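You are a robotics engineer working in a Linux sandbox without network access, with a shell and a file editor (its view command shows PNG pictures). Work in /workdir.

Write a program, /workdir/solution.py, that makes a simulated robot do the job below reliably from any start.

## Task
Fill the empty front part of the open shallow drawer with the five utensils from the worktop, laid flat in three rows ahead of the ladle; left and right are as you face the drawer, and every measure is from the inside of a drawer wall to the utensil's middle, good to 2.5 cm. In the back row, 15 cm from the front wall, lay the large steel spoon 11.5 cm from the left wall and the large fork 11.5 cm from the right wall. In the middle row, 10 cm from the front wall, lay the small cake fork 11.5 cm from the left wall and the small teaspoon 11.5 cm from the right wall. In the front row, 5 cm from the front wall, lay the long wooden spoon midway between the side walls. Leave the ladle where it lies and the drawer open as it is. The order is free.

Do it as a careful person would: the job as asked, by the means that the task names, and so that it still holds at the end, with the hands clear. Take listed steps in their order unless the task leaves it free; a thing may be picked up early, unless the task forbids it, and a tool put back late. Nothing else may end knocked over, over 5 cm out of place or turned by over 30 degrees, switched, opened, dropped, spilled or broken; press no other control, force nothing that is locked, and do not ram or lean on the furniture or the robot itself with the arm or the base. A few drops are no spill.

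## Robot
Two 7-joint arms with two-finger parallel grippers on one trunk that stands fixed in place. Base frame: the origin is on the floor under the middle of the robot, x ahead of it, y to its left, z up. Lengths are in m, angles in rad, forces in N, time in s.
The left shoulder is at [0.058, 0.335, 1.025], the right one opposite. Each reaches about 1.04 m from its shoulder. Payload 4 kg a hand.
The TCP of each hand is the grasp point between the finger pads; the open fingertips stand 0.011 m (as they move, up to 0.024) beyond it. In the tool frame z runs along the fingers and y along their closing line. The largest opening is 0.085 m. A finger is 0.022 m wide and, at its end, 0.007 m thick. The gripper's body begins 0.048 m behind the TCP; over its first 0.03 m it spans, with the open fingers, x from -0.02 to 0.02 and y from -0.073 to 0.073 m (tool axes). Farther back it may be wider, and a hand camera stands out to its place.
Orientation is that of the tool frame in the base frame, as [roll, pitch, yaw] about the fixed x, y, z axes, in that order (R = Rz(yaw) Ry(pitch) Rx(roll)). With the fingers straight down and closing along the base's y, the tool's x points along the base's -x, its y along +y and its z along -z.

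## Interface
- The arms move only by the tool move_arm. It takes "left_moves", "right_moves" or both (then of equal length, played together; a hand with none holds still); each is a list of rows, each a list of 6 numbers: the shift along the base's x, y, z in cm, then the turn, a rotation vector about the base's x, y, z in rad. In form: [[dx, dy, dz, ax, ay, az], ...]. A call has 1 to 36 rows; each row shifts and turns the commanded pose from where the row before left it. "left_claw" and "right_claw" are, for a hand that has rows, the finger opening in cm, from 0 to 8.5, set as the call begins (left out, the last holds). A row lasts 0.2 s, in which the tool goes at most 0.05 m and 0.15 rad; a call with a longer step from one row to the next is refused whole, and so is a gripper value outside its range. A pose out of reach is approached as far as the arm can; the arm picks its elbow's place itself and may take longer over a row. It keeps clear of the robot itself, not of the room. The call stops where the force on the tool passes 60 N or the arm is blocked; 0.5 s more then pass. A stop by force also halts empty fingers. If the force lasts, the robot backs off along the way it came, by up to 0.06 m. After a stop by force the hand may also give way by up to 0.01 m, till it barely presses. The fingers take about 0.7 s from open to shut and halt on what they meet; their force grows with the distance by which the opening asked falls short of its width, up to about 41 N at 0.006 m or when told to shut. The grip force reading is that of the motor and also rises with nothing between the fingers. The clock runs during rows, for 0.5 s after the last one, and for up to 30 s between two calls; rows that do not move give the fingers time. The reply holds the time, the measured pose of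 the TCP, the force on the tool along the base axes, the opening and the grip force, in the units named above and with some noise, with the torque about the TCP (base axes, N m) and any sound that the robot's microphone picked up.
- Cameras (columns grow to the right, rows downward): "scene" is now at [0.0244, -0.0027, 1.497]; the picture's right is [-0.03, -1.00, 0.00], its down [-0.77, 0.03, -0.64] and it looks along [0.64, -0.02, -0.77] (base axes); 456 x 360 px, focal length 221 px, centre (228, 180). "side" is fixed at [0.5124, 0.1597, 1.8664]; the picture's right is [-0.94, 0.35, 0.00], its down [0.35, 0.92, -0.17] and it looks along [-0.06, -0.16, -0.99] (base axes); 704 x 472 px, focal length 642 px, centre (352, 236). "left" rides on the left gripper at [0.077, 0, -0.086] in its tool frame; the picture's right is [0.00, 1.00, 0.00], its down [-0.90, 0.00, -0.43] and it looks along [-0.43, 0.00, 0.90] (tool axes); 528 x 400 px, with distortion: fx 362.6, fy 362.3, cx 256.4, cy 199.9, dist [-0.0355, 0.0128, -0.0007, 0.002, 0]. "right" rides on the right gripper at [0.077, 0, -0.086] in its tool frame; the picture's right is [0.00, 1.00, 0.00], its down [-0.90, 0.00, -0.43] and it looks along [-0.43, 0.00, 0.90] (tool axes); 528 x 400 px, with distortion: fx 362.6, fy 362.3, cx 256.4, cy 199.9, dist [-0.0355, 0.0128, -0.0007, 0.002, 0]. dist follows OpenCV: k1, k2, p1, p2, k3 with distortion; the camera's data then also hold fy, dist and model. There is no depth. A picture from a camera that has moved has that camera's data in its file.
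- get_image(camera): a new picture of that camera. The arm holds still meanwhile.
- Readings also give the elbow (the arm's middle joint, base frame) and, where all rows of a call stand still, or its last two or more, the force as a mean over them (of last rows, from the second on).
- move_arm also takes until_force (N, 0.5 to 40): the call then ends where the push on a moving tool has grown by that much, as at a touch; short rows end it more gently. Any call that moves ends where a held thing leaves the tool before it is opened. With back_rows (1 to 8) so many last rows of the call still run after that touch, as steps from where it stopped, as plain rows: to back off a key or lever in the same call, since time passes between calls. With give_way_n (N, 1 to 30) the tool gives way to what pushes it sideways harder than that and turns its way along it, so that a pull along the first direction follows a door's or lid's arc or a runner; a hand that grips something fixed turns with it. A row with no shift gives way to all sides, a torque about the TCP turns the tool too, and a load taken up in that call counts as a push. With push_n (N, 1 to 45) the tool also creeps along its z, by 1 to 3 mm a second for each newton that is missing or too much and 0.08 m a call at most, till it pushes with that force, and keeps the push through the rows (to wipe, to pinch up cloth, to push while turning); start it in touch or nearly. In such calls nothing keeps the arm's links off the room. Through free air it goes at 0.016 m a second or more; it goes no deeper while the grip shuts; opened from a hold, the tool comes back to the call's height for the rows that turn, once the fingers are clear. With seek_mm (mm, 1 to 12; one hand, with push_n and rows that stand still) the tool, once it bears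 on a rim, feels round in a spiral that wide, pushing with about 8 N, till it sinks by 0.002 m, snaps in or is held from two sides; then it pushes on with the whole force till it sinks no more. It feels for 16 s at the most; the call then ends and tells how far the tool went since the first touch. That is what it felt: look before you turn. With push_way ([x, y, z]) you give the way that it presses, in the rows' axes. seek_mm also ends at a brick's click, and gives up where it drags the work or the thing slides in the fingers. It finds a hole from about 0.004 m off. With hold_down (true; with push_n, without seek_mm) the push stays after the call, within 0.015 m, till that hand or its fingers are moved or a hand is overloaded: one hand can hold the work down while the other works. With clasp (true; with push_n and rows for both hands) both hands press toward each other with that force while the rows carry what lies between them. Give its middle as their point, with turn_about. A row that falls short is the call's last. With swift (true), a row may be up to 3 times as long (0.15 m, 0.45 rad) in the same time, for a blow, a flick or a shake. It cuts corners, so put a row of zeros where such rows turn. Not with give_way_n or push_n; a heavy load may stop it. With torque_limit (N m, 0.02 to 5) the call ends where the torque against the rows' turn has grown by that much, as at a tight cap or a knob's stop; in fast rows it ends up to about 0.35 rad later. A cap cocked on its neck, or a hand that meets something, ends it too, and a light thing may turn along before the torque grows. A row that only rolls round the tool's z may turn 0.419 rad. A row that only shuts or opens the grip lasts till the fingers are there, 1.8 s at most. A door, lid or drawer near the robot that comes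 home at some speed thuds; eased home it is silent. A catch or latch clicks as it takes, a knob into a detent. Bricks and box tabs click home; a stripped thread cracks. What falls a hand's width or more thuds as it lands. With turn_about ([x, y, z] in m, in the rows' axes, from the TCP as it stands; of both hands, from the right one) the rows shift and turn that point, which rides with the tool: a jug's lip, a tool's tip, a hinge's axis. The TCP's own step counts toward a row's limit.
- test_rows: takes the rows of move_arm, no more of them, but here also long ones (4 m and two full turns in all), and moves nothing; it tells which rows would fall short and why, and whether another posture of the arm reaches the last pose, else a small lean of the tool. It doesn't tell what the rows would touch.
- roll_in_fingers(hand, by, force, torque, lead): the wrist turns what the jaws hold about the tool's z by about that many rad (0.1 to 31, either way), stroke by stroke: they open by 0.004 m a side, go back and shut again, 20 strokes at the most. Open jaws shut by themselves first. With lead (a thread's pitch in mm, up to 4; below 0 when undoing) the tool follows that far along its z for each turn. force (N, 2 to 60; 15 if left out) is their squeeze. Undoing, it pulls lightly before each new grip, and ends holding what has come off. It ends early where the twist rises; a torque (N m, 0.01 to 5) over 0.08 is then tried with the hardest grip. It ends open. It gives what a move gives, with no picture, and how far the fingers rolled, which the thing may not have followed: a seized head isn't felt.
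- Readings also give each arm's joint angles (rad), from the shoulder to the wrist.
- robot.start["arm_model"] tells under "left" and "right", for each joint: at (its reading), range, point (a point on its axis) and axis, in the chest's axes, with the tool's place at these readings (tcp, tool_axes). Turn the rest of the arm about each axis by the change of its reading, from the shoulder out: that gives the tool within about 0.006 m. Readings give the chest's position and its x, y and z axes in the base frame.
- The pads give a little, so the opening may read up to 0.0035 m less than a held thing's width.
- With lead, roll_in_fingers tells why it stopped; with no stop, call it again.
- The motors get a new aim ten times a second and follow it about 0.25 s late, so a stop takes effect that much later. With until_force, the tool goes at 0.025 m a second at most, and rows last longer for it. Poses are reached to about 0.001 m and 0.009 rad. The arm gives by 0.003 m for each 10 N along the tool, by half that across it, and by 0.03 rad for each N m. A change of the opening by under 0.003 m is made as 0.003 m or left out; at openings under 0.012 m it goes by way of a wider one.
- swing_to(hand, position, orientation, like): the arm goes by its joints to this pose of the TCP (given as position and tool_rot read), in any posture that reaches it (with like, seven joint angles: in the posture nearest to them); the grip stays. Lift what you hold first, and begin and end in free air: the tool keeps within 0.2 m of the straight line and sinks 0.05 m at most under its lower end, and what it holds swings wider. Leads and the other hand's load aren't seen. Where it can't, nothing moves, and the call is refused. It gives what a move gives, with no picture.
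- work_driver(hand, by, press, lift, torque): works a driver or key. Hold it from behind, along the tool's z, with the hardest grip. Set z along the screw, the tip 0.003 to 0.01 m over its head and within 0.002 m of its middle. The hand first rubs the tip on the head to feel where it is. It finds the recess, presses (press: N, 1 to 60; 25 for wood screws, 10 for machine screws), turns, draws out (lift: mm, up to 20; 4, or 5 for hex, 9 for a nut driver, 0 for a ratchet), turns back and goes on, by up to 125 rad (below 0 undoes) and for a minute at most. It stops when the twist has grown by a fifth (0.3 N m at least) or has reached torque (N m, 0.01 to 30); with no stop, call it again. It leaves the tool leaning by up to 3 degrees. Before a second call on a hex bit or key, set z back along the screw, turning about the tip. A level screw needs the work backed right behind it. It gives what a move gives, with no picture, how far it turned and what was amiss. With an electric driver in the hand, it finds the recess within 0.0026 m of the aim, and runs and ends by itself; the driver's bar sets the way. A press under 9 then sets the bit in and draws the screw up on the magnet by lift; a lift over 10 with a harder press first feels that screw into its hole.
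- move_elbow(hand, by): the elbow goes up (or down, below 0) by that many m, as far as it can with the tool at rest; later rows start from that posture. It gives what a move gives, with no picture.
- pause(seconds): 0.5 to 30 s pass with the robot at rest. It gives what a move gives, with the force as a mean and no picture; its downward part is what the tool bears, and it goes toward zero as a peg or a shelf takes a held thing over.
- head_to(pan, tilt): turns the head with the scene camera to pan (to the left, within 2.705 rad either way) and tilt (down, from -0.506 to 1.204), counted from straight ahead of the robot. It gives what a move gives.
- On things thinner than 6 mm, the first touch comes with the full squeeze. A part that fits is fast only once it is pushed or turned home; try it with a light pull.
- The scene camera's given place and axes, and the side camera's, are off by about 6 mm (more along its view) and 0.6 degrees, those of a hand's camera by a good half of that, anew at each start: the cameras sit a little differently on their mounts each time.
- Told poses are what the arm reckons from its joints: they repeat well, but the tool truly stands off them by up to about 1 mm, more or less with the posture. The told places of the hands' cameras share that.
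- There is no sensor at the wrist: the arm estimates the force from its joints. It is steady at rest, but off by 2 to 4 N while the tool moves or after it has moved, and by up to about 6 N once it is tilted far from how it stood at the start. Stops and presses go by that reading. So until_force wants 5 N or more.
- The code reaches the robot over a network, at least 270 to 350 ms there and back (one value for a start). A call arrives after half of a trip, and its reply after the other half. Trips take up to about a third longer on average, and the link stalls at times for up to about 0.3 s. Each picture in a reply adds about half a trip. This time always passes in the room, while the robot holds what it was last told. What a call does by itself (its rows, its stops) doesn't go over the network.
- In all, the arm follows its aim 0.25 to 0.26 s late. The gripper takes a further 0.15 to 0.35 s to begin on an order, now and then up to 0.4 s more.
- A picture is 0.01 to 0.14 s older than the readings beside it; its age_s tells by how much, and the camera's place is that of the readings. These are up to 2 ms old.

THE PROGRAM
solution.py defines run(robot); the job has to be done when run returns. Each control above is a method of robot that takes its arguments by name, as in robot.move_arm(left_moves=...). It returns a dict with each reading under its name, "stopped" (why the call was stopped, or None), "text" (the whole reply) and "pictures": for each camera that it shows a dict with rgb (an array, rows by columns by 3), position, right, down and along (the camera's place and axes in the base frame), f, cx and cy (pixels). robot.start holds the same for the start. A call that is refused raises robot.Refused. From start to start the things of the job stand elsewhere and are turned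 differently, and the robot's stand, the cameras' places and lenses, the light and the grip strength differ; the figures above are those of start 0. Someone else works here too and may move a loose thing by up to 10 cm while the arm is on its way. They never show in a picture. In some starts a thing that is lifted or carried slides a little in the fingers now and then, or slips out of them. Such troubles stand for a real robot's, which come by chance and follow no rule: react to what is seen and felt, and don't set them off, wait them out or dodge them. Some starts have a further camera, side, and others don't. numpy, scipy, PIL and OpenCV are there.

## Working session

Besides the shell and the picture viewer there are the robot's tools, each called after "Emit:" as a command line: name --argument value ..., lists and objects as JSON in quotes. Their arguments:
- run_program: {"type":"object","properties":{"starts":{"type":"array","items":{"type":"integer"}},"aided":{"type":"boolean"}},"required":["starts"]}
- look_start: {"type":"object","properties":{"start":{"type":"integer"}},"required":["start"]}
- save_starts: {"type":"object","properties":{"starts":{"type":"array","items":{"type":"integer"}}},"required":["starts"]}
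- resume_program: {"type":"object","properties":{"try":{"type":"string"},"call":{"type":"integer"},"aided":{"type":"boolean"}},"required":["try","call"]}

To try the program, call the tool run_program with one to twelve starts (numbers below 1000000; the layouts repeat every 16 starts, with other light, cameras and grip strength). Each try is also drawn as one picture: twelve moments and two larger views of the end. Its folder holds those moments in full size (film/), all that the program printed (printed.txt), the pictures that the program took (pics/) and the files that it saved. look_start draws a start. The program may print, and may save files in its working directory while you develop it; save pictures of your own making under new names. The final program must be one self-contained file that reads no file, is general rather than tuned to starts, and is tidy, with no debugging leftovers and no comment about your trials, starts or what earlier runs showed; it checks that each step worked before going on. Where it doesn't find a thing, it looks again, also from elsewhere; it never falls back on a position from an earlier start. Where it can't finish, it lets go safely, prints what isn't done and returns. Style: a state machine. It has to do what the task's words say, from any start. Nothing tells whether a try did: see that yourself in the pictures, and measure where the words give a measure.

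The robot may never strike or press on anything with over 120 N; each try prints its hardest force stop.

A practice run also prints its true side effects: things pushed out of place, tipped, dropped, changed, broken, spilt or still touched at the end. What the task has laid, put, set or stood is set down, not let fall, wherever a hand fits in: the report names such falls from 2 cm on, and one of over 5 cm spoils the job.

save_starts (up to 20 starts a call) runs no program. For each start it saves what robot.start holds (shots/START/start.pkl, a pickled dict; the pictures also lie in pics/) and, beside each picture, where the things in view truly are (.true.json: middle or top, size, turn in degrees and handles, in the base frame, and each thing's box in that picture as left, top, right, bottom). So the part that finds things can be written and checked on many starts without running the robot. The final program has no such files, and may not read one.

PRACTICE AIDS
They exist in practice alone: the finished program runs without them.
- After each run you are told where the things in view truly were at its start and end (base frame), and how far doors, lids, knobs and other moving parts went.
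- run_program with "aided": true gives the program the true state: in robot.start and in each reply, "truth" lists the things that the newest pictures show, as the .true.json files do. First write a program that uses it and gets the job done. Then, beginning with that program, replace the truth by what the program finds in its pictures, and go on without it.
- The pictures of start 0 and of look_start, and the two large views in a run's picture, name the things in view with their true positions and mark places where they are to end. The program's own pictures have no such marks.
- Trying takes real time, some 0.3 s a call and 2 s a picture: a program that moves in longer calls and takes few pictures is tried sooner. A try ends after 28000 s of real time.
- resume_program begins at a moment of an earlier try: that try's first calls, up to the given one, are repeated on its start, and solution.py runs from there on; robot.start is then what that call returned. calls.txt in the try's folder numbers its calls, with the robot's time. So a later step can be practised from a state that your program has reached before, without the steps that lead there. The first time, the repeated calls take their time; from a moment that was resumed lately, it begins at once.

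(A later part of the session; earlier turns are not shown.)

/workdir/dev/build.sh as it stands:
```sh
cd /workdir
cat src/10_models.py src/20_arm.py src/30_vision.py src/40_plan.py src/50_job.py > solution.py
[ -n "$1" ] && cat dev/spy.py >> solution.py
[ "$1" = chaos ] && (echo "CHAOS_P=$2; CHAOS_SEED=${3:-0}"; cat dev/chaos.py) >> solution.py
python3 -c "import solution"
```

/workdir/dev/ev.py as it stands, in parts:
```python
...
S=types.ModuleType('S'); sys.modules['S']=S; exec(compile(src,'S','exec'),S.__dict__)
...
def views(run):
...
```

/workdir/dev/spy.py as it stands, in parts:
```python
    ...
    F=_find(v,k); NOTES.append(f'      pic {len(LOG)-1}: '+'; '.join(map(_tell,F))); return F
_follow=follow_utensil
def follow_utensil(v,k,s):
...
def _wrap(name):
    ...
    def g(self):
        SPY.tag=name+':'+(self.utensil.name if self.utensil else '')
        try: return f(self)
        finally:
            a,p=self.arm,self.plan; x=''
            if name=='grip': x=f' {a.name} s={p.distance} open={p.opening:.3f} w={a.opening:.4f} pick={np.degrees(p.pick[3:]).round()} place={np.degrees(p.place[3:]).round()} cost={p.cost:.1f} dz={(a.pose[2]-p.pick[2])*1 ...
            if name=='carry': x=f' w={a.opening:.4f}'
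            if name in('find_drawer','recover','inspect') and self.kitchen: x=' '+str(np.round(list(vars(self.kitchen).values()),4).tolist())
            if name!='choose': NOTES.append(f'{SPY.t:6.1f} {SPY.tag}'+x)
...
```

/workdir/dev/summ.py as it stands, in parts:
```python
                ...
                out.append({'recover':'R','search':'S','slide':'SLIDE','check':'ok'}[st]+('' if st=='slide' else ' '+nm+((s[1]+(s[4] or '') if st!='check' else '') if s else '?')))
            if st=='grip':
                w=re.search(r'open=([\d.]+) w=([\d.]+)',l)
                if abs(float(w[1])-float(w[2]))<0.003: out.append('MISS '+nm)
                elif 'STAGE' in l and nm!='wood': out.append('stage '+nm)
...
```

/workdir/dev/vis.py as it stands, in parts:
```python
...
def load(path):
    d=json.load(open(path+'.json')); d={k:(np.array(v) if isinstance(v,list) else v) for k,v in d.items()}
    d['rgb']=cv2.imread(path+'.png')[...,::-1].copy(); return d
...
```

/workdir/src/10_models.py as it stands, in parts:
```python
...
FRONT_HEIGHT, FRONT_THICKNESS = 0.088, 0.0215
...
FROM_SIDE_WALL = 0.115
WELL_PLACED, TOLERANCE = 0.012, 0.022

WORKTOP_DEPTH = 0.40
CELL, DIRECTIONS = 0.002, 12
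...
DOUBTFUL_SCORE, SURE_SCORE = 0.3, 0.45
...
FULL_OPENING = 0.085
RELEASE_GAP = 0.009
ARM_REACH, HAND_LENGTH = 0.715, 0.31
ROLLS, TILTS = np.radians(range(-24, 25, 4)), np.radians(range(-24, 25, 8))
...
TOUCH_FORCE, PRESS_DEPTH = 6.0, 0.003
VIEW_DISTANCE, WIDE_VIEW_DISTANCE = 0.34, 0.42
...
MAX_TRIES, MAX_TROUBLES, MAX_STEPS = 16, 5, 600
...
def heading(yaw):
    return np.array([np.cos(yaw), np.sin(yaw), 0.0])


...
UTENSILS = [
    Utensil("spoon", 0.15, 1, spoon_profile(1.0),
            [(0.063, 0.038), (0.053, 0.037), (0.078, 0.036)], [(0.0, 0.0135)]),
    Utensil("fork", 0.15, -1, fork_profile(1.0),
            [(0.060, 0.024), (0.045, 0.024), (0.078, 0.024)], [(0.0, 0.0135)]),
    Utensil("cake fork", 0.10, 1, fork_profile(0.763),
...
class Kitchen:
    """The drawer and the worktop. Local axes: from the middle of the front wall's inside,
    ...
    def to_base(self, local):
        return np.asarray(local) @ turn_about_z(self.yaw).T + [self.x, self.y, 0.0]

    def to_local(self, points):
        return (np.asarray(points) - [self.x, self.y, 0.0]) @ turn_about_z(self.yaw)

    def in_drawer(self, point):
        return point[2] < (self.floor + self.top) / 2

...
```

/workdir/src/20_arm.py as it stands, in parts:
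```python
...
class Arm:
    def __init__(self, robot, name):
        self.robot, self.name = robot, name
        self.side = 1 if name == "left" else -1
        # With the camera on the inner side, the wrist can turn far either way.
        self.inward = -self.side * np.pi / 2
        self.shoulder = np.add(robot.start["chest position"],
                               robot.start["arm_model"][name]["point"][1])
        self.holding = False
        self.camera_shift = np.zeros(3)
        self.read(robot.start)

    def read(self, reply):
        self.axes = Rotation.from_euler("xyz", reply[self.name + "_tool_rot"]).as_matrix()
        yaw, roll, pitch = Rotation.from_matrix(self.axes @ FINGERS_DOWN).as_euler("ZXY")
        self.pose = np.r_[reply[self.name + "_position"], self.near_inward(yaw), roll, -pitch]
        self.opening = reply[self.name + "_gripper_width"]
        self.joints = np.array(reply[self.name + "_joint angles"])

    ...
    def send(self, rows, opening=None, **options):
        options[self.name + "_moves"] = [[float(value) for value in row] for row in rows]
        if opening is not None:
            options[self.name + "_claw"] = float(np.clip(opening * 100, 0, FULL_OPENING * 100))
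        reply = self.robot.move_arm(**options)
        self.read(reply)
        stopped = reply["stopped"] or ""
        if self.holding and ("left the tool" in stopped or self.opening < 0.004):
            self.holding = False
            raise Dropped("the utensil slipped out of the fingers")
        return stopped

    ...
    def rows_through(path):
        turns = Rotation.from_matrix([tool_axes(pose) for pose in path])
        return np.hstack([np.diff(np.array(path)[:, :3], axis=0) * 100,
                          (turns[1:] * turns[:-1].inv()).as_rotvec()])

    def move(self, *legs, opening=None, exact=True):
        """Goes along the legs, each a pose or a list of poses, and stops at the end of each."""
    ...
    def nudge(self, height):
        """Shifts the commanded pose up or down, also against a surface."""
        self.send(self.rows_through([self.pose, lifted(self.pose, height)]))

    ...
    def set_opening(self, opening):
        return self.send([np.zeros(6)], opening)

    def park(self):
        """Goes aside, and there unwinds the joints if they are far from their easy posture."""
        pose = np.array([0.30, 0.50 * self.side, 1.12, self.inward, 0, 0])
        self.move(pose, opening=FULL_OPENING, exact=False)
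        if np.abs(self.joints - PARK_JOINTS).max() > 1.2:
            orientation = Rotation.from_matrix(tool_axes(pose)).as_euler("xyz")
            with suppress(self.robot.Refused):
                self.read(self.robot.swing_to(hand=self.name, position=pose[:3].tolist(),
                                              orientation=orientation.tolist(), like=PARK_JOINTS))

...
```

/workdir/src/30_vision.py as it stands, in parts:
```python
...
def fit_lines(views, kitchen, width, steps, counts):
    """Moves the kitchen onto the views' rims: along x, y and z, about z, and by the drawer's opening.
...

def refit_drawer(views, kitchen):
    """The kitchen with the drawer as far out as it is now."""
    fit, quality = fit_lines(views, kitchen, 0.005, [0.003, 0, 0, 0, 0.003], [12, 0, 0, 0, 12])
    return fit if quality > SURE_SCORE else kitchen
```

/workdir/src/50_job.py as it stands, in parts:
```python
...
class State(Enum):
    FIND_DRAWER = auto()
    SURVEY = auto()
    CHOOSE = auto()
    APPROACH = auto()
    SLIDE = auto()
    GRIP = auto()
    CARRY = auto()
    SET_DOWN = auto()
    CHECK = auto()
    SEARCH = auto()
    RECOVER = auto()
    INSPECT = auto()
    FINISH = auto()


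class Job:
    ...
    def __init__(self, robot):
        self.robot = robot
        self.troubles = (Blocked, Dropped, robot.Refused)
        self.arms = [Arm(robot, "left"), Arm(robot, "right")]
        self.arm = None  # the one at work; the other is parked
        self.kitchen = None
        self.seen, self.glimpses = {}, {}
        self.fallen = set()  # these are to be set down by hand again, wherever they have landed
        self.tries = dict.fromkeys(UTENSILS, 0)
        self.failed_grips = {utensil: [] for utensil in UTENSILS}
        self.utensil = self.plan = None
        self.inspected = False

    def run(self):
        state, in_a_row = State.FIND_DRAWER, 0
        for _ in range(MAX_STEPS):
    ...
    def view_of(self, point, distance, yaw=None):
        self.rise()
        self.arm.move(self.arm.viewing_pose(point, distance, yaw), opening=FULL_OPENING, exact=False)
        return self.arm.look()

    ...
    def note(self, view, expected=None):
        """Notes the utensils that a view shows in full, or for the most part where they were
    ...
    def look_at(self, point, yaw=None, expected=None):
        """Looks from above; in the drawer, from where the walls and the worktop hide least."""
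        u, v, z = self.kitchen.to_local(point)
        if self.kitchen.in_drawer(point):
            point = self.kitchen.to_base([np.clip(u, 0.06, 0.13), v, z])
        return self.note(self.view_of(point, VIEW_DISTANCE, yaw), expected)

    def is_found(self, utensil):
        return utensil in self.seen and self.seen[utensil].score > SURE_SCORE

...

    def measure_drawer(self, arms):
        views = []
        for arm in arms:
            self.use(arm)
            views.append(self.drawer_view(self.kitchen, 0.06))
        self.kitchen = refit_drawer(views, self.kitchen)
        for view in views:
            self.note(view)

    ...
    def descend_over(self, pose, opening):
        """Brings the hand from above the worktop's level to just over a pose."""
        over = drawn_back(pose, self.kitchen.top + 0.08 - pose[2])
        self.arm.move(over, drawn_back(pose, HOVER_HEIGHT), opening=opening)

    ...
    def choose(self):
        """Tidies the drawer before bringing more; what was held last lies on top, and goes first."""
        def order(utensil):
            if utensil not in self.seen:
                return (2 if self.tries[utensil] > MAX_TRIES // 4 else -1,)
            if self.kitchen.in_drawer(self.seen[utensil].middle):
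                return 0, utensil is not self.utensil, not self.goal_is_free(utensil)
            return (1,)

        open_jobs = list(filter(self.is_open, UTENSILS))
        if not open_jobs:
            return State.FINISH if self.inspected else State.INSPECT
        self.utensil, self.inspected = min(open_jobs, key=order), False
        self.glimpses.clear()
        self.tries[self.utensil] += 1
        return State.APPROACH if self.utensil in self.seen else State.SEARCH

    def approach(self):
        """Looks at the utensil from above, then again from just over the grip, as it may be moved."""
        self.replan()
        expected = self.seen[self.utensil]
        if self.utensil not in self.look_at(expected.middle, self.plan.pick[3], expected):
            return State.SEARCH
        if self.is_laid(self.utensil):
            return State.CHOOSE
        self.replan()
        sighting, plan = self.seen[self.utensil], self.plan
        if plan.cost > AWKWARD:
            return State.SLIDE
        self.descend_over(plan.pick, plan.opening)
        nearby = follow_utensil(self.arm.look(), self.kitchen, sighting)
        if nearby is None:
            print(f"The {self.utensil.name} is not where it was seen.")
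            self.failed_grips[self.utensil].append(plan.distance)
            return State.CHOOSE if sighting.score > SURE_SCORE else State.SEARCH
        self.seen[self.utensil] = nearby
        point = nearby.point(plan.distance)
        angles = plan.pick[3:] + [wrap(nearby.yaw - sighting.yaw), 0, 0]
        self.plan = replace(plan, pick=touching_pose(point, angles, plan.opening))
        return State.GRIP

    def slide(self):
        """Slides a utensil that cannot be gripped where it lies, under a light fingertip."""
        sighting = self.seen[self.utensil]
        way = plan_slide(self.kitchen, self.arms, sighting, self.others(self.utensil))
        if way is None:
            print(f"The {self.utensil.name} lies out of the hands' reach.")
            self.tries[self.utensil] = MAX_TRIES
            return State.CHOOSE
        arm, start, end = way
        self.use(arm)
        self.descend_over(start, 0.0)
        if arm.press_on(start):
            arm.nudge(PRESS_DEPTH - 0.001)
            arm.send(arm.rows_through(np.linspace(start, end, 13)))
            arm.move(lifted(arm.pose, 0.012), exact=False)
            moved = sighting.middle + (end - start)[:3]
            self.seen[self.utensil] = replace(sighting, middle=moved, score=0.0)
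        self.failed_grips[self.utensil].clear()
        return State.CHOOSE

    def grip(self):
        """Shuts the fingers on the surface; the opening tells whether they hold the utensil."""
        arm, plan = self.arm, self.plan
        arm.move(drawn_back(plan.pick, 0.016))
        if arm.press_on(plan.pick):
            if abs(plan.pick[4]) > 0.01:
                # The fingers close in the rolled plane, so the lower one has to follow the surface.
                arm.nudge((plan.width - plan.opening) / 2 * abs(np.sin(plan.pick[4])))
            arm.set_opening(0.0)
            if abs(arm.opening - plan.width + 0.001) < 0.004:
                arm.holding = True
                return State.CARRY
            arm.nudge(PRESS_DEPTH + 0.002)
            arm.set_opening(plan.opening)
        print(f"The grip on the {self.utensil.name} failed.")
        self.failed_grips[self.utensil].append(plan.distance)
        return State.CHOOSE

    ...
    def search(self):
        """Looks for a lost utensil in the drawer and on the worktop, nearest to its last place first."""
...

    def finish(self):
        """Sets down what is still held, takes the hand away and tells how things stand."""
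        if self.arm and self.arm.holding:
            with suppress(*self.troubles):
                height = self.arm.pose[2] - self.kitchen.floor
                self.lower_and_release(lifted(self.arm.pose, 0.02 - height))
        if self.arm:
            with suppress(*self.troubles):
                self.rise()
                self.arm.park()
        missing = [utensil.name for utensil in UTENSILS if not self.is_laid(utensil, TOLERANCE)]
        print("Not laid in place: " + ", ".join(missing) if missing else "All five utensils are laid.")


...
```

```bash
cd /workdir; cp -r src /tmp/src_v022; python3 - <<'E'
def sub(path, old, new):
    s=open(path).read()
    assert s.count(old)==1,(path,old,s.count(old))
    open(path,'w').write(s.replace(old,new))
M='src/10_models.py';A='src/20_arm.py';V='src/30_vision.py';P='src/40_plan.py';J='src/50_job.py'
sub(M,'''RELEASE_GAP = 0.009
''','''SQUEEZE, RELEASE_GAP = 0.007, 0.009  # how far under and over a thing's width the fingers are sent
''')
sub(M,'''WELL_PLACED, TOLERANCE = 0.012, 0.022
''','''WELL_PLACED, TOLERANCE = 0.012, 0.022
DRAWER_TOLERANCE = 0.012
''')
sub(M,'''    def in_drawer(self, point):
''','''    def pushed_in(self, distance):
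        x, y, _ = self.to_base([distance, 0.0, 0.0])
        return replace(self, x=x, y=y, edge=self.edge - distance)

    def in_drawer(self, point):
''')
sub(A,'''        self.holding = False
        self.camera_shift''','''        self.holding = False
        self.empty_opening = 0.0  # what the opening reads once the grip has lost its hold
        self.camera_shift''')
sub(A,'''self.opening < 0.004):''','''self.opening < self.empty_opening):''')
sub(A,'''    def park(self):
''','''    def squeeze(self, width):
        """Grips a thing of this width, and tells whether it is between the fingers.

        They are not sent fully shut, as they would then flick over a utensil that slips.
        """
        self.set_opening(width - SQUEEZE)
        self.empty_opening = width - SQUEEZE + 0.001
        return -0.005 < self.opening - width < 0.003

    def park(self):
''')
sub(V,'''def refit_drawer(views, kitchen):
    """The kitchen with the drawer as far out as it is now."""
    fit, quality = fit_lines(views, kitchen, 0.005, [0.003, 0, 0, 0, 0.003], [12, 0, 0, 0, 12])
    return fit if quality > SURE_SCORE else kitchen
''','''def drawer_creep(views, kitchen):
    """How much farther in the views show the drawer than it was thought to be."""
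    fit, quality = fit_lines(views, kitchen, 0.005, [0.003, 0, 0, 0, 0.003], [12, 0, 0, 0, 12])
    return fit.x - kitchen.x if quality > SURE_SCORE else 0.0
''')
sub(J,'''    INSPECT = auto()
''','''    INSPECT = auto()
    RESET_DRAWER = auto()
''')
sub(J,'''        self.kitchen = None
        self.seen,''','''        self.kitchen = None
        self.creep = 0.0  # how far the work has pushed the drawer in
        self.seen,''')
sub(J,'''        u, v, z = self.kitchen.to_local(point)
        if self.kitchen.in_drawer(point):
            point = self.kitchen.to_base([np.clip(u, 0.06, 0.13), v, z])
        return self.note(self.view_of(point, VIEW_DISTANCE, yaw), expected)
''','''        if not self.kitchen.in_drawer(point):
            return self.note(self.view_of(point, VIEW_DISTANCE, yaw), expected)
        u, v, z = self.kitchen.to_local(point)
        view = self.view_of(self.kitchen.to_base([np.clip(u, 0.06, 0.13), v, z]), VIEW_DISTANCE, yaw)
        creep = drawer_creep([view], self.kitchen)
        if abs(creep) > 0.005:
            self.follow_drawer(creep)
        return self.note(view, expected)

    def follow_drawer(self, creep):
        """Notes that the drawer has gone in by this much, with all that lies in it."""
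        self.kitchen = self.kitchen.pushed_in(creep)
        self.creep += creep
        for utensil, sighting in self.seen.items():
            if self.kitchen.in_drawer(sighting.middle):
                middle = sighting.middle + creep * heading(self.kitchen.yaw)
                self.seen[utensil] = replace(sighting, middle=middle)
''')
sub(J,'''        self.kitchen = refit_drawer(views, self.kitchen)
''','''        self.follow_drawer(drawer_creep(views, self.kitchen))
''')
sub(J,'''        open_jobs = list(filter(self.is_open, UTENSILS))
''','''        if abs(self.creep) > DRAWER_TOLERANCE and self.resets < MAX_TROUBLES:
            return State.RESET_DRAWER
        open_jobs = list(filter(self.is_open, UTENSILS))
''')
sub(J,'''        self.inspected = False

    def run''','''        self.inspected = False
        self.resets = 0

    def run''')
sub(J,'''            arm.nudge(PRESS_DEPTH - 0.001)
''','''            arm.nudge(PRESS_DEPTH / 2)
''')
sub(J,'''            arm.set_opening(0.0)
            if abs(arm.opening - plan.width + 0.001) < 0.004:
''','''            if arm.squeeze(plan.width):
''')
sub(J,'''    def finish(self):
''','''    def reset_drawer(self):
        """Takes the drawer by the top of its front, and brings it back to where it stood."""
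        arm, kitchen = self.arm, self.kitchen
        self.resets, self.inspected = self.resets + 1, False
        rim = kitchen.to_base([-FRONT_THICKNESS / 2, 0.12 * arm.side, kitchen.floor + FRONT_HEIGHT])
        pose = np.r_[rim, arm.inward + kitchen.yaw, 0, 0]
        self.descend_over(pose, FRONT_THICKNESS + 0.025)
        arm.move(pose)
        if arm.squeeze(FRONT_THICKNESS):
            back = pose - np.r_[self.creep * heading(kitchen.yaw), 0, 0, 0]
            arm.send(arm.rows_through(np.linspace(pose, back, 9)))
        arm.set_opening(FRONT_THICKNESS + 0.025)
        self.measure_drawer([arm])
        return State.CHOOSE

    def finish(self):
''')
sub(J,'''        print("Not laid in place: "''','''        if abs(self.creep) > DRAWER_TOLERANCE:
            print(f"The drawer stands {abs(self.creep) * 100:.0f} cm off where it was.")
        print("Not laid in place: "''')
s=open('dev/spy.py').read()
s=s.replace("""if name in('find_drawer','recover','inspect')""","""if name in('find_drawer','recover','inspect','reset_drawer')""")
s=s.replace("_follow=follow_utensil","""_creep=drawer_creep
def drawer_creep(v,k):
    c=_creep(v,k); t=SPY.truth.get('pan unit drawer'); NOTES.append(f'      creep {c*1000:.1f} total {JOB.creep*1000:.1f}'); return c
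_follow=follow_utensil""")
open('dev/spy.py','w').write(s)
s=open('dev/summ.py').read()
s=s.replace("""            if st=='grip':
                w=re.search(r'open=([\\d.]+) w=([\\d.]+)',l)
                if abs""","""            if st=='reset_drawer': out.append('RESET')
            if st=='grip':
                w=re.search(r'open=([\\d.]+) w=([\\d.]+)',l)
                if abs""")
open('dev/summ.py','w').write(s)
E
cat dev/chaos.py; sh dev/build.sh spy
python3 - <<'E'
# offline: single-view drawer creep on the logged in-drawer looks
import sys,pickle,glob,numpy as np
sys.path.insert(0,'/workdir'); sys.path.insert(0,'/workdir/dev')
print(open('/workdir/dev/ev.py').read()[:1500])
E
```

```text
# ======== practice only: lets go on the way, to rehearse the recovery
CHAOS_RNG=None; CHAOS_DONE=set()
_carry=Job.carry
def carry(self):
    global CHAOS_RNG
    if CHAOS_RNG is None: CHAOS_RNG=np.random.default_rng(int(abs(np.sum(self.robot.start['pictures']['scene']['rgb'],dtype=np.int64)))%2**31+CHAOS_SEED)
    arm,plan,K=self.arm,self.plan,self.kitchen
    if self.utensil in CHAOS_DONE or not K.in_drawer(plan.goal) or K.in_drawer(self.seen[self.utensil].middle) or CHAOS_RNG.random()>CHAOS_P: return _carry(self)
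    CHAOS_DONE.add(self.utensil); SPY.tag='chaos:'+self.utensil.name
    arm.move(lifted(plan.pick, 0.012), drawn_back(plan.pick, TRAVEL_HEIGHT), exact=False)
    path=[arm.pose]+eased(np.vstack([arm.pose,route(K,plan,self.seen[self.utensil])]))
    ks=[i for i,p in enumerate(path) if K.to_local(p[:3])[0]<K.edge+0.02 and p[2]>K.floor+0.075]
    k=max(1,int(CHAOS_RNG.choice(ks))-3)
    arm.send(arm.rows_through(path[:k+1])); arm.holding=False
    arm.send(arm.rows_through(path[k:k+5]),arm.opening+0.012)
    NOTES.append(f'   chaos {SPY.t} {self.utensil.name} {K.to_local(path[k+3][:3]).round(3)}')
    arm.pose[2]+=0.0; self.fallen.add(self.utensil)
    return State.RECOVER
Job.carry=carry
"""replays logged pictures through the current vision"""
import sys,pickle,glob,types,numpy as np,cv2
sys.path.insert(0,'/workdir')
import importlib.util
src=''.join(open('/workdir/src/'+f).read() for f in('10_models.py','20_arm.py','30_vision.py','40_plan.py','50_job.py'))
S=types.ModuleType('S'); sys.modules['S']=S; exec(compile(src,'S','exec'),S.__dict__)
cv2.setNumThreads(1)
class FA:
    def __init__(s,n): s.name=n; s.camera_shift=np.zeros(3)
    def read(s,r):
        s.axes=S.Rotation.from_euler('xyz',r[s.name+'_tool_rot']).as_matrix(); s.pose=np.r_[r[s.name+'_position'],0,0,0]; s.opening=r[s.name+'_gripper_width']
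def views(run):
    L=pickle.load(open(f'/workdir/runs/{run}/log.pkl','rb')); arms={n:FA(n) for n in('left','right')}; out=[]
    for i,(tag,cam,p,info) in enumerate(L):
        p=dict(p); p['rgb']=cv2.imdecode(p.pop('png'),1)
        if cam in arms: arms[cam].read(info); v=S.View(p,arms[cam])
        else: v=S.View(p)
        out.append((i,tag,cam,v,info))
    for n,a in arms.items(): S.calibrate_camera(a,[o[3] for o in out if o[2]==n][:2])
    return out
def truth_of(info,u):
    t=info['known'].get(u.name)
    if t: c=np.array(t['centre']); return S.Sighting(u,np.r_[c[:2],0.9 if c[2]>0.85 else 0.764],np.radians(t['yaw']))
def work(run):
    res=[]; V=views(run); K0=next(o[4]['kitchen'] for o in V if o[4]['kitchen'])
    for i,tag,cam,v,info in V:
        if cam=='scene' or v.opening<0.08 or i>75: continue
        K=S.Kitchen(**(info['kitchen'] or K0))
   
```

```bash
cd /workdir; cat > dev/creeptest.py <<'E'
import sys,glob,numpy as np
sys.path.insert(0,'/workdir/dev')
from ev import *
for r in sys.argv[1:]:
    V=views(r); K0=S.Kitchen(**next(o[4]['kitchen'] for o in V if o[4]['kitchen'])); out=[]
    for i,tag,cam,v,info in V:
        if cam=='scene' or v.opening<0.08 or i<5: continue
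        p=v.position; d=v.axes[:,2]; hit=K0.to_local(p+d*(K0.floor-p[2])/d[2])
        if hit[0]<0.2:
            fit,q=S.fit_lines([v],K0,0.005,[0.003,0,0,0,0.003],[12,0,0,0,12])
            out.append(f'{(fit.x-K0.x)*1000:.0f}'+(f'(q{q:.2f})' if q<0.55 else ''))
    print(r,' '.join(out),flush=True)
E
tail -5 dev/ev.py; (python3 dev/creeptest.py 022_start20{0,1,2,3,4,5,6,7} 023_start208 023_start209 & python3 dev/creeptest.py 023_start21{0,1,2,3,4,5} 023_start31{6,7,8,9}; wait)
```

```text
    with Pool(2) as P: R=sum(P.map(work,runs,1),[])
    pickle.dump(R,open(sys.argv[1],'wb'))
    W=[r for r in R if r[3]]; good=[r for r in W if r[5]<=15]; bad=[r for r in W if r[5]>15]
    print('whole good',len(good),'sure',sum(r[4]>.45 for r in good),'err',np.percentile([r[5] for r in good],[50,90,99]),'bad',len(bad),'partial good/bad',sum(not r[3] and r[5]<=30 for r in R),sum(not r[3] and r[5]>30 for r in R))
    for r in sorted(bad,key=lambda r:-r[4])[:8]: print(r)
023_start210 0 0 0 -2 -0 0 0 -1
022_start200 1 2 -1(q0.48) -1 0(q0.54) -1 1(q0.49)
023_start211 1 -0 0(q0.49) 0 1 1 -7 1
022_start201 0 0 -1 -1 0 -1 -1 0 -1 0
023_start212 -0 -9(q0.47) -3(q0.32) -1(q0.53) 1 1(q0.53) -1(q0.53)
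022_start202 -2 -11(q0.38) -0(q0.49) 0(q0.54) 1 1(q0.54) -0
023_start213 1 3 -1(q0.52) 0 1 0 -1
022_start203 0 0 -0(q0.52) -0 0 0 0
023_start214 0 3(q0.54) -4(q0.48) -3 -2 -3 2(q0.53)
022_start204 0 -0 0 0 3 1 2 2 2 2
023_start215 -1 -2 0 1(q0.33) 1 1 0 1 1 1 -2
022_start205 -2 -2 -0 -1 0 0 -2
023_start316 0 -0 0(q0.52) -1 -0 -0 -0 -0 1(q0.51) 1(q0.51) 1
022_start206 0 -0 -0(q0.52) 1(q0.54) 0(q0.51) 1 0(q0.55) -0(q0.55)
023_start317 -3 -3(q0.45) 2 1 2 1 -3
022_start207 -2 -13 -1(q0.40) -1 -0 0 -1
023_start208 -0 -1 -1 -0 0 -0 0
023_start318 -1 -0 1 -0 0 1 0
023_start209 0 0 0 -0 -0 1 0 0
023_start319 -0 -9 -0 0 -0 0(q0.53) 0(q0.51) 6(q0.48) 6 11 11(q0.49) 13 12 13 13 15 16 16 36(q0.50) 16 36(q0.54) 13 13 14 13 16 16 16 17 18 19(q0.50) 20(q0.55) 20 21 20 20 20 20 21 22
```

```bash
cd /workdir; python3 - <<'E'
def sub(path, old, new):
    s=open(path).read()
    assert s.count(old)==1,(path,old,s.count(old))
    open(path,'w').write(s.replace(old,new))
J='src/50_job.py'
s=open(J).read()
a=s.index("        if not self.kitchen.in_drawer(point):\n            return self.note(self.view_of(point, VIEW_DISTANCE, yaw), expected)")
b=s.index("    def is_found")
s=s[:a]+'''        u, v, z = self.kitchen.to_local(point)
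        if self.kitchen.in_drawer(point):
            point = self.kitchen.to_base([np.clip(u, 0.06, 0.13), v, z])
        return self.note(self.view_of(point, VIEW_DISTANCE, yaw), expected)

'''+s[b:]
open(J,'w').write(s)
sub(J,'''    def measure_drawer(self, arms):
        views = []
''','''    def measure_drawer(self, arms):
        """Notes how far the drawer has crept on its runners, and what lies in it."""
        views = []
''')
sub(J,'''        self.follow_drawer(drawer_creep(views, self.kitchen))
''','''        creep = drawer_creep(views, self.kitchen)
        self.kitchen, self.creep = self.kitchen.pushed_in(creep), self.creep + creep
        for utensil, sighting in self.seen.items():
            if self.kitchen.in_drawer(sighting.middle):
                middle = sighting.middle + creep * heading(self.kitchen.yaw)
                self.seen[utensil] = replace(sighting, middle=middle)
''')
sub(J,'''        self.failed_grips[self.utensil].clear()
        return State.CHOOSE

    def grip''','''        self.failed_grips[self.utensil].clear()
        if self.kitchen.in_drawer(sighting.middle):
            self.measure_drawer([arm])
        return State.CHOOSE

    def grip''')
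sub(J,'''        self.failed_grips[self.utensil].append(plan.distance)
        return State.CHOOSE

    def carry''','''        self.failed_grips[self.utensil].append(plan.distance)
        if self.kitchen.in_drawer(self.seen[self.utensil].middle):
            self.measure_drawer([arm])
        return State.CHOOSE

    def carry''')
E
sh dev/build.sh spy
```

```text
(no output)
```

Emit:
run_program --starts '[201,204,206,209,215,319]' --aided true

```text
start 201: the program ran to its end; ended at 1168 s after 455 calls; force stops 0; side effects: none; picture: runs/024_start201/film.png
truly, at the start (base frame, m): spoon middle [0.513, 0.224, 0.905], turned -90.0 degrees; pan unit drawer top [0.443, 0.001, 0.764], turned -90.0 degrees; fork middle [0.561, 0.261, 0.905], turned -90.0 degrees; cake fork middle [0.508, -0.095, 0.905], turned -90.0 degrees; teaspoon middle [0.581, -0.049, 0.905], turned -90.0 degrees; wooden spoon middle [0.648, -0.019, 0.908], turned -90.0 degrees; dishwasher power button middle [0.444, -0.303, 0.818], slid to -0.0 (shut 0.0, open 0.004); ladle middle [0.443, 0.06, 0.801], turned -90.0 degrees; utensil drawer middle [0.4, 0.001, 0.784], slid to 0.26 (shut 0.0, open 0.384); dishwasher dial middle [0.435, -0.402, 0.818], turned to 0.0 degrees (shut 0.0, open 120.0); kitchen roll middle [0.85, -0.03, 1.026], turned -90.0 degrees
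truly, at the end (base frame, m): spoon middle [0.356, 0.112, 0.769], turned -91.0 degrees; pan unit drawer top [0.443, 0.001, 0.764], turned -90.0 degrees; fork middle [0.357, -0.112, 0.769], turned -90.0 degrees; cake fork middle [0.466, -0.086, 0.904], turned -97.0 degrees; teaspoon middle [0.307, -0.113, 0.769], turned -93.0 degrees; wooden spoon middle [0.256, 0.002, 0.772], turned -90.0 degrees; dishwasher dial middle [0.435, -0.402, 0.818], turned to 0.0 degrees (shut 0.0, open 120.0)
truly, parts that move: dishwasher power button slides from 0 (shut) to 4 (open) mm: -0 at the start, -0 to -0 on the way, -0 at the end; utensil drawer slides from 0 (shut) to 384 (open) mm: 260 at the start, 260 to 260 on the way, 260 at the end; dishwasher dial turns from 0 (shut) to 120 (open) degrees: 0 at the start, 0 to 0 on the way, 0 at the end; foil drawer slides from 0 (shut) to 384 (open) mm: 0 at the start, 0 to 0 on the way, 0 at the end; kettle lid turns from 0 (shut) to 82 (open) degrees: -0 at the start, -0 to -0 on the way, -0 at the end
SET_DOWN: the utensil slipped out of the fingers
CARRY: the utensil slipped out of the fingers
CARRY: the utensil slipped out of the fingers
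Not laid in place: cake fork

start 204: the program ran to its end; ended at 389 s after 183 calls; force stops 0; side effects: none; picture: runs/024_start204/film.png
truly, at the start (base frame, m): spoon middle [0.514, 0.23, 0.905], turned -90.0 degrees; pan unit drawer top [0.443, 0.001, 0.764], turned -90.0 degrees; fork middle [0.584, 0.198, 0.905], turned -90.0 degrees; cake fork middle [0.5, -0.12, 0.905], turned -90.0 degrees; teaspoon middle [0.596, -0.169, 0.905], turned -90.0 degrees; wooden spoon middle [0.674, -0.02, 0.908], turned -90.0 degrees; dishwasher power button middle [0.444, -0.303, 0.818], slid to -0.0 (shut 0.0, open 0.004); dishwasher dial middle [0.435, -0.402, 0.818], turned to 0.0 degrees (shut 0.0, open 120.0); utensil drawer middle [0.4, 0.001, 0.784], slid to 0.26 (shut 0.0, open 0.384)
truly, at the end (base frame, m): spoon middle [0.357, 0.112, 0.769], turned -91.0 degrees; pan unit drawer top [0.443, 0.001, 0.764], turned -90.0 degrees; fork middle [0.357, -0.11, 0.769], turned -91.0 degrees; cake fork middle [0.308, 0.11, 0.769], turned -90.0 degrees; teaspoon middle [0.308, -0.114, 0.769], turned -92.0 degrees; wooden spoon middle [0.258, 0.002, 0.772], turned -90.0 degrees; dishwasher dial middle [0.435, -0.402, 0.818], turned to 0.0 degrees (shut 0.0, open 120.0); cooker oven dial middle [0.072, 0.582, 0.842], turned to 0.0 degrees (shut 0.0, open 260.0); cooker front right knob middle [-0.043, 0.582, 0.842], turned to 180.0 degrees (shut 180.0, open 0.0)
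truly, parts that move: dishwasher power button slides from 0 (shut) to 4 (open) mm: -0 at the start, -0 to -0 on the way, -0 at the end; dishwasher dial turns from 0 (shut) to 120 (open) degrees: 0 at the start, 0 to 0 on the way, 0 at the end; utensil drawer slides from 0 (shut) to 384 (open) mm: 260 at the start, 259.7 to 260 on the way, 259.7 at the end; cooker front right knob turns from 180 (shut) to 0 (open) degrees: 180 at the start, 180 to 180 on the way, 180 at the end; foil drawer slides from 0 (shut) to 384 (open) mm: 0 at the start, 0 to 0 on the way, 0 at the end; cooker oven dial turns from 0 (shut) to 260 (open) degrees: 0 at the start, 0 to 0 on the way, 0 at the end
CARRY: the utensil slipped out of the fingers
CARRY: the utensil slipped out of the fingers
CARRY: the utensil slipped out of the fingers
All five utensils are laid.

start 206: the program ran to its end; ended at 452 s after 189 calls; force stops 0; side effects: none; picture: runs/024_start206/film.png
truly, at the start (base frame, m): spoon middle [0.486, 0.217, 0.905], turned -90.0 degrees; pan unit drawer top [0.443, -0.049, 0.764], turned -90.0 degrees; fork middle [0.561, 0.179, 0.905], turned -90.0 degrees; cake fork middle [0.474, -0.148, 0.905], turned -90.0 degrees; teaspoon middle [0.566, -0.195, 0.905], turned -90.0 degrees; wooden spoon middle [0.647, -0.09, 0.908], turned -90.0 degrees; dishwasher power button middle [0.444, -0.353, 0.818], slid to -0.0 (shut 0.0, open 0.004); ladle middle [0.443, -0.01, 0.801], turned -90.0 degrees; utensil drawer middle [0.4, -0.049, 0.784], slid to 0.26 (shut 0.0, open 0.384); dishwasher dial middle [0.435, -0.452, 0.818], turned to 0.0 degrees (shut 0.0, open 120.0)
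truly, at the end (base frame, m): spoon middle [0.359, 0.064, 0.769], turned -93.0 degrees; pan unit drawer top [0.443, -0.049, 0.764], turned -90.0 degrees; fork middle [0.357, -0.159, 0.769], turned -90.0 degrees; cake fork middle [0.307, 0.068, 0.768], turned -90.0 degrees; teaspoon middle [0.309, -0.161, 0.769], turned -92.0 degrees; wooden spoon middle [0.257, -0.048, 0.772], turned -90.0 degrees; dishwasher dial middle [0.435, -0.452, 0.818], turned to 0.0 degrees (shut 0.0, open 120.0); cooker oven dial middle [0.072, 0.532, 0.842], turned to -0.0 degrees (shut 0.0, open 260.0); cooker front right knob middle [-0.043, 0.532, 0.842], turned to 180.0 degrees (shut 180.0, open 0.0)
truly, parts that move: dishwasher power button slides from 0 (shut) to 4 (open) mm: -0 at the start, -0 to -0 on the way, -0 at the end; utensil drawer slides from 0 (shut) to 384 (open) mm: 260 at the start, 259.9 to 260 on the way, 259.9 at the end; dishwasher dial turns from 0 (shut) to 120 (open) degrees: 0 at the start, 0 to 0 on the way, 0 at the end; cooker oven dial turns from 0 (shut) to 260 (open) degrees: -0 at the start, -0 to -0 on the way, -0 at the end; cooker front right knob turns from 180 (shut) to 0 (open) degrees: 180 at the start, 180 to 180 on the way, 180 at the end; foil drawer slides from 0 (shut) to 384 (open) mm: 0 at the start, 0 to 0 on the way, 0 at the end; kettle lid turns from 0 (shut) to 82 (open) degrees: -0 at the start, -0 to -0 on the way, -0 at the end
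CARRY: the utensil slipped out of the fingers
The wooden spoon is not where it was seen.
All five utensils are laid.

start 209: the program ran to its end; ended at 373 s after 167 calls; force stops 0; side effects: none; picture: runs/024_start209/film.png
truly, at the start (base frame, m): spoon middle [0.616, 0.179, 0.905], turned -90.0 degrees; pan unit drawer top [0.543, -0.048, 0.764], turned -90.0 degrees; fork middle [0.685, 0.15, 0.905], turned -90.0 degrees; cake fork middle [0.6, -0.17, 0.905], turned -90.0 degrees; teaspoon middle [0.7, -0.109, 0.905], turned -90.0 degrees; wooden spoon middle [0.756, -0.08, 0.908], turned -90.0 degrees; dishwasher power button middle [0.544, -0.353, 0.818], slid to -0.0 (shut 0.0, open 0.004); cooker oven dial middle [0.172, 0.532, 0.842], turned to -0.0 degrees (shut 0.0, open 260.0); ladle middle [0.543, -0.114, 0.801], turned -90.0 degrees; dishwasher dial middle [0.535, -0.452, 0.818], turned to 0.0 degrees (shut 0.0, open 120.0); utensil drawer middle [0.5, -0.048, 0.784], slid to 0.26 (shut 0.0, open 0.384); coffee maker middle [0.39, 0.913, 1.069], turned -90.0 degrees
truly, at the end (base frame, m): spoon middle [0.458, 0.064, 0.768], turned -91.0 degrees; pan unit drawer top [0.546, -0.048, 0.764], turned -90.0 degrees; fork middle [0.459, -0.157, 0.769], turned -90.0 degrees; cake fork middle [0.408, 0.062, 0.769], turned -90.0 degrees; teaspoon middle [0.409, -0.159, 0.769], turned -91.0 degrees; wooden spoon middle [0.363, -0.046, 0.772], turned -90.0 degrees; cooker oven dial middle [0.172, 0.532, 0.842], turned to -0.0 degrees (shut 0.0, open 260.0); dishwasher dial middle [0.535, -0.452, 0.818], turned to 0.0 degrees (shut 0.0, open 120.0); dishwasher power button middle [0.544, -0.353, 0.818], slid to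 -0.0 (shut 0.0, open 0.004)
truly, parts that move: dishwasher power button slides from 0 (shut) to 4 (open) mm: -0 at the start, -0 to -0 on the way, -0 at the end; cooker oven dial turns from 0 (shut) to 260 (open) degrees: -0 at the start, -0 to -0 on the way, -0 at the end; dishwasher dial turns from 0 (shut) to 120 (open) degrees: 0 at the start, 0 to 0 on the way, 0 at the end; utensil drawer slides from 0 (shut) to 384 (open) mm: 260 at the start, 256.9 to 260 on the way, 256.9 at the end; foil drawer slides from 0 (shut) to 384 (open) mm: 0 at the start, 0 to 0 on the way, 0 at the end; pan cupboard door turns from 0 (shut) to 100 (open) degrees: 0 at the start, 0 to 0 on the way, 0 at the end
CARRY: the utensil slipped out of the fingers
CARRY: the utensil slipped out of the fingers
All five utensils are laid.

start 215: the program ran to its end; ended at 355 s after 169 calls; force stops 0; side effects: none; picture: runs/024_start215/film.png
truly, at the start (base frame, m): spoon middle [0.536, 0.278, 0.905], turned -90.0 degrees; pan unit drawer top [0.493, 0.051, 0.764], turned -90.0 degrees; fork middle [0.616, 0.28, 0.905], turned -90.0 degrees; cake fork middle [0.55, -0.07, 0.905], turned -90.0 degrees; teaspoon middle [0.622, -0.088, 0.905], turned -90.0 degrees; wooden spoon middle [0.715, 0.057, 0.908], turned -90.0 degrees; utensil drawer middle [0.45, 0.051, 0.784], slid to 0.26 (shut 0.0, open 0.384); dishwasher power button middle [0.494, -0.253, 0.818], slid to -0.0 (shut 0.0, open 0.004)
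truly, at the end (base frame, m): spoon middle [0.405, 0.163, 0.769], turned -89.0 degrees; pan unit drawer top [0.493, 0.051, 0.764], turned -90.0 degrees; fork middle [0.406, -0.061, 0.769], turned -90.0 degrees; cake fork middle [0.357, 0.157, 0.769], turned -90.0 degrees; teaspoon middle [0.358, -0.063, 0.769], turned -90.0 degrees; wooden spoon middle [0.307, 0.049, 0.772], turned -89.0 degrees; cooker oven dial middle [0.122, 0.632, 0.842], turned to -0.0 degrees (shut 0.0, open 260.0); dishwasher dial middle [0.485, -0.352, 0.818], turned to 0.0 degrees (shut 0.0, open 120.0); cooker front right knob middle [0.007, 0.632, 0.842], turned to 180.0 degrees (shut 180.0, open 0.0)
truly, parts that move: utensil drawer slides from 0 (shut) to 384 (open) mm: 260 at the start, 260 to 260 on the way, 260 at the end; dishwasher power button slides from 0 (shut) to 4 (open) mm: -0 at the start, -0 to -0 on the way, -0 at the end; cooker oven dial turns from 0 (shut) to 260 (open) degrees: -0 at the start, -0 to -0 on the way, -0 at the end; cooker front right knob turns from 180 (shut) to 0 (open) degrees: 180 at the start, 180 to 180 on the way, 180 at the end; dishwasher dial turns from 0 (shut) to 120 (open) degrees: 0 at the start, 0 to 0 on the way, 0 at the end; foil drawer slides from 0 (shut) to 384 (open) mm: 0 at the start, 0 to 0 on the way, 0 at the end
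CARRY: the utensil slipped out of the fingers
CARRY: the utensil slipped out of the fingers
The cake fork is not where it was seen.
All five utensils are laid.

start 319: the program ran to its end; ended at 271 s after 127 calls; force stops 0; side effects: none; picture: runs/024_start319/film.png
truly, at the start (base frame, m): spoon middle [0.583, 0.194, 0.905], turned -90.0 degrees; pan unit drawer top [0.543, 0.051, 0.764], turned -90.0 degrees; fork middle [0.666, 0.254, 0.905], turned -90.0 degrees; cake fork middle [0.6, -0.07, 0.905], turned -90.0 degrees; teaspoon middle [0.664, -0.117, 0.905], turned -90.0 degrees; wooden spoon middle [0.733, -0.028, 0.908], turned -90.0 degrees; dishwasher power button middle [0.544, -0.253, 0.818], slid to -0.0 (shut 0.0, open 0.004); ladle middle [0.543, -0.028, 0.801], turned -90.0 degrees; dishwasher dial middle [0.535, -0.352, 0.818], turned to 0.0 degrees (shut 0.0, open 120.0); utensil drawer middle [0.5, 0.051, 0.784], slid to 0.26 (shut 0.0, open 0.384)
truly, at the end (base frame, m): spoon middle [0.456, 0.164, 0.769], turned -90.0 degrees; pan unit drawer top [0.543, 0.051, 0.764], turned -90.0 degrees; fork middle [0.453, -0.06, 0.769], turned -89.0 degrees; cake fork middle [0.404, 0.16, 0.769], turned -90.0 degrees; teaspoon middle [0.405, -0.063, 0.769], turned -90.0 degrees; wooden spoon middle [0.354, 0.051, 0.772], turned -90.0 degrees; cooker oven dial middle [0.172, 0.632, 0.842], turned to -0.0 degrees (shut 0.0, open 260.0); cooker front right knob middle [0.057, 0.632, 0.842], turned to 180.0 degrees (shut 180.0, open 0.0)
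truly, parts that move: dishwasher power button slides from 0 (shut) to 4 (open) mm: -0 at the start, -0 to -0 on the way, -0 at the end; dishwasher dial turns from 0 (shut) to 120 (open) degrees: 0 at the start, 0 to 0 on the way, 0 at the end; utensil drawer slides from 0 (shut) to 384 (open) mm: 260 at the start, 259.8 to 260 on the way, 259.8 at the end; cooker oven dial turns from 0 (shut) to 260 (open) degrees: -0 at the start, -0 to -0 on the way, -0 at the end; cooker front right knob turns from 180 (shut) to 0 (open) degrees: 180 at the start, 180 to 180 on the way, 180 at the end; foil drawer slides from 0 (shut) to 384 (open) mm: 0 at the start, 0 to 0 on the way, 0 at the end
SET_DOWN: the utensil slipped out of the fingers
SET_DOWN: the utensil slipped out of the fingers
All five utensils are laid.
```

```bash
cd /workdir; python3 dev/summ.py 024 | cut -c1-600; python3 - <<'E'
import pickle,glob
for r in sorted(glob.glob('runs/02[234]*/trace.pkl')):
    T=pickle.load(open(r,'rb'))
    n=0
    for i,(tag,k,x) in enumerate(T):
        h='left' if 'left_moves' in k else 'right'
        st=tag.split(':')[0]
        if st=='grip' and k.get(h+'_claw') is not None: t0=x['time']; z0=x[h+'_position'][2]; w0=x[h+'_gripper_width']; f0=x[h+'_grasp_force']; n+=1
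        nxt=T[i+1][0].split(':')[0] if i+1<len(T) else ''
        if st in('carry','set_down','grip') and nxt=='recover':
            print(r.split('/')[1][:12],f'grip#{n}',tag,'dt %.1f'%(x['time']-t0),'z %.3f'%x[h+'_position'][2],'w0',w0,f0,'w',x[h+'_gripper_width'],x[h+'_grasp_force'],(x['stopped'] or '')[11:60])
E
```

```text
024_start201 ok spoo slip R fork? S fork(149,-111,-91) slip R cake? S cake? ok teas ok wood S cake? S cake? S cake? S cake? S cake(276,-29,-95) t167 S cake? slip R wood? S wood(288,-119,-99) S cake? ok wood
024_start204 slip R spoo(121,51,-84) ok spoo slip R fork? S fork(379,196,-91) ok fork ok cake ok teas ok wood slip R wood? S wood(289,-124,-91) t13 ok wood
024_start206 ok spoo ok fork slip R cake(171,-11,-6) t148 S cake? SLIDE ok cake ok teas nearNone S wood(398,9,-90) ok wood
024_start209 slip R spoo(100,-28,-71) t177 ok spoo ok fork ok cake ok teas slip R wood? S wood(445,-31,-90) t13 ok wood ok wood
024_start215 ok spoo slip R fork? S fork(318,119,-90) ok fork slip R cake(275,-70,-103) nearNone ok cake ok teas ok wood ok wood
024_start319 slip R spoo(151,110,-90) slip R fork? S fork(148,-110,-89) ok cake ok teas ok wood ok wood
022_start201 grip#2 set_down:fork dt 10.6 z 0.793 w0 0.024 23.5 w 0.0 14.8 row 11 (left hand): the force on the tool changed
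022_start201 grip#3 set_down:cake fork dt 8.6 z 0.791 w0 0.0185 24.0 w 0.0 14.3 row 10 (right hand): the held thing left the tool
022_start201 grip#5 carry:wooden spoon dt 3.4 z 0.961 w0 0.0112 23.6 w 0.0 18.3 row 7 (right hand): the held thing left the tool;
022_start204 grip#1 carry:spoon dt 4.7 z 0.921 w0 0.0375 45.2 w 0.0 34.8 row 14 (left hand): the held thing left the tool;
022_start206 grip#2 set_down:fork dt 9.4 z 0.793 w0 0.0241 31.6 w 0.0 25.8 row 9 (left hand): the held thing left the tool; 
023_start209 grip#2 set_down:fork dt 9.8 z 0.791 w0 0.0241 37.6 w 0.0 30.7 row 11 (left hand): the held thing left the tool;
023_start215 grip#2 set_down:fork dt 9.3 z 0.791 w0 0.024 24.4 w 0.0 19.6 row 10 (left hand): the held thing left the tool;
023_start215 grip#4 carry:teaspoon dt 3.9 z 0.959 w0 0.0255 23.4 w 0.0 17.7 row 9 (right hand): the held thing left the tool;
023_start215 grip#5 carry:teaspoon dt 2.0 z 0.951 w0 0.0255 23.6 w 0.0 19.2 row 1 (right hand): the held thing left the tool;
023_start215 grip#8 carry:wooden spoon dt 3.5 z 0.959 w0 0.0112 24.1 w 0.0 19.2 row 8 (right hand): the held thing left the tool;
023_start319 grip#13 carry:fork dt 1.3 z 0.819 w0 0.024 36.1 w 0.0 28.7 row 2 (right hand): the held thing left the tool;
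023_start319 grip#14 carry:fork dt 1.5 z 0.819 w0 0.024 35.5 w 0.0 25.8 row 2 (right hand): the held thing left the tool;
023_start319 grip#15 set_down:fork dt 5.3 z 0.798 w0 0.024 35.9 w 0.0 27.1 row 10 (right hand): the held thing left the tool
024_start201 grip#2 set_down:fork dt 10.0 z 0.792 w0 0.024 22.4 w 0.0173 0.1 row 10 (left hand): the held thing left the tool;
024_start201 grip#3 carry:cake fork dt 2.5 z 0.955 w0 0.0185 16.6 w 0.0107 0.1 row 3 (right hand): the held thing left the tool;
024_start201 grip#6 carry:wooden spoon dt 1.6 z 0.961 w0 0.0112 17.8 w 0.006 0.2 row 2 (right hand): the held thing left the tool;
024_start204 grip#1 carry:spoon dt 6.0 z 0.826 w0 0.0375 27.7 w 0.0272 0.1 row 21 (left hand): the held thing left the tool;
024_start204 grip#3 carry:fork dt 1.4 z 0.955 w0 0.0241 43.8 w 0.0176 0.1 row 2 (left hand): the held thing left the tool; 
024_start204 grip#8 carry:wooden spoon dt 1.4 z 0.961 w0 0.0115 25.4 w 0.0045 0.0 row 2 (right hand): the held thing left the tool;
024_start206 grip#3 carry:cake fork dt 4.5 z 0.858 w0 0.0185 21.4 w 0.0083 0.0 row 12 (right hand): the held thing left the tool
024_start209 grip#1 carry:spoon dt 5.4 z 0.825 w0 0.0374 22.7 w 0.0299 0.0 row 17 (left hand): the held thing left the tool;
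024_start209 grip#6 carry:wooden spoon dt 1.4 z 0.959 w0 0.0108 19.6 w 0.0061 0.0 row 2 (right hand): the held thing left the tool;
024_start215 grip#2 carry:fork dt 3.8 z 0.958 w0 0.024 23.8 w 0.0168 0.0 row 9 (left hand): the held thing left the tool; 
024_start215 grip#4 carry:cake fork dt 3.2 z 0.958 w0 0.0185 24.2 w 0.0112 0.2 row 6 (right hand): the held thing left the tool;
024_start319 grip#1 set_down:spoon dt 8.5 z 0.795 w0 0.0375 21.3 w 0.0276 0.1 row 10 (left hand): the held thing left the tool;
024_start319 grip#2 set_down:fork dt 8.7 z 0.794 w0 0.024 31.4 w 0.0144 0.0 row 9 (left hand): the held thing left the tool; 
```

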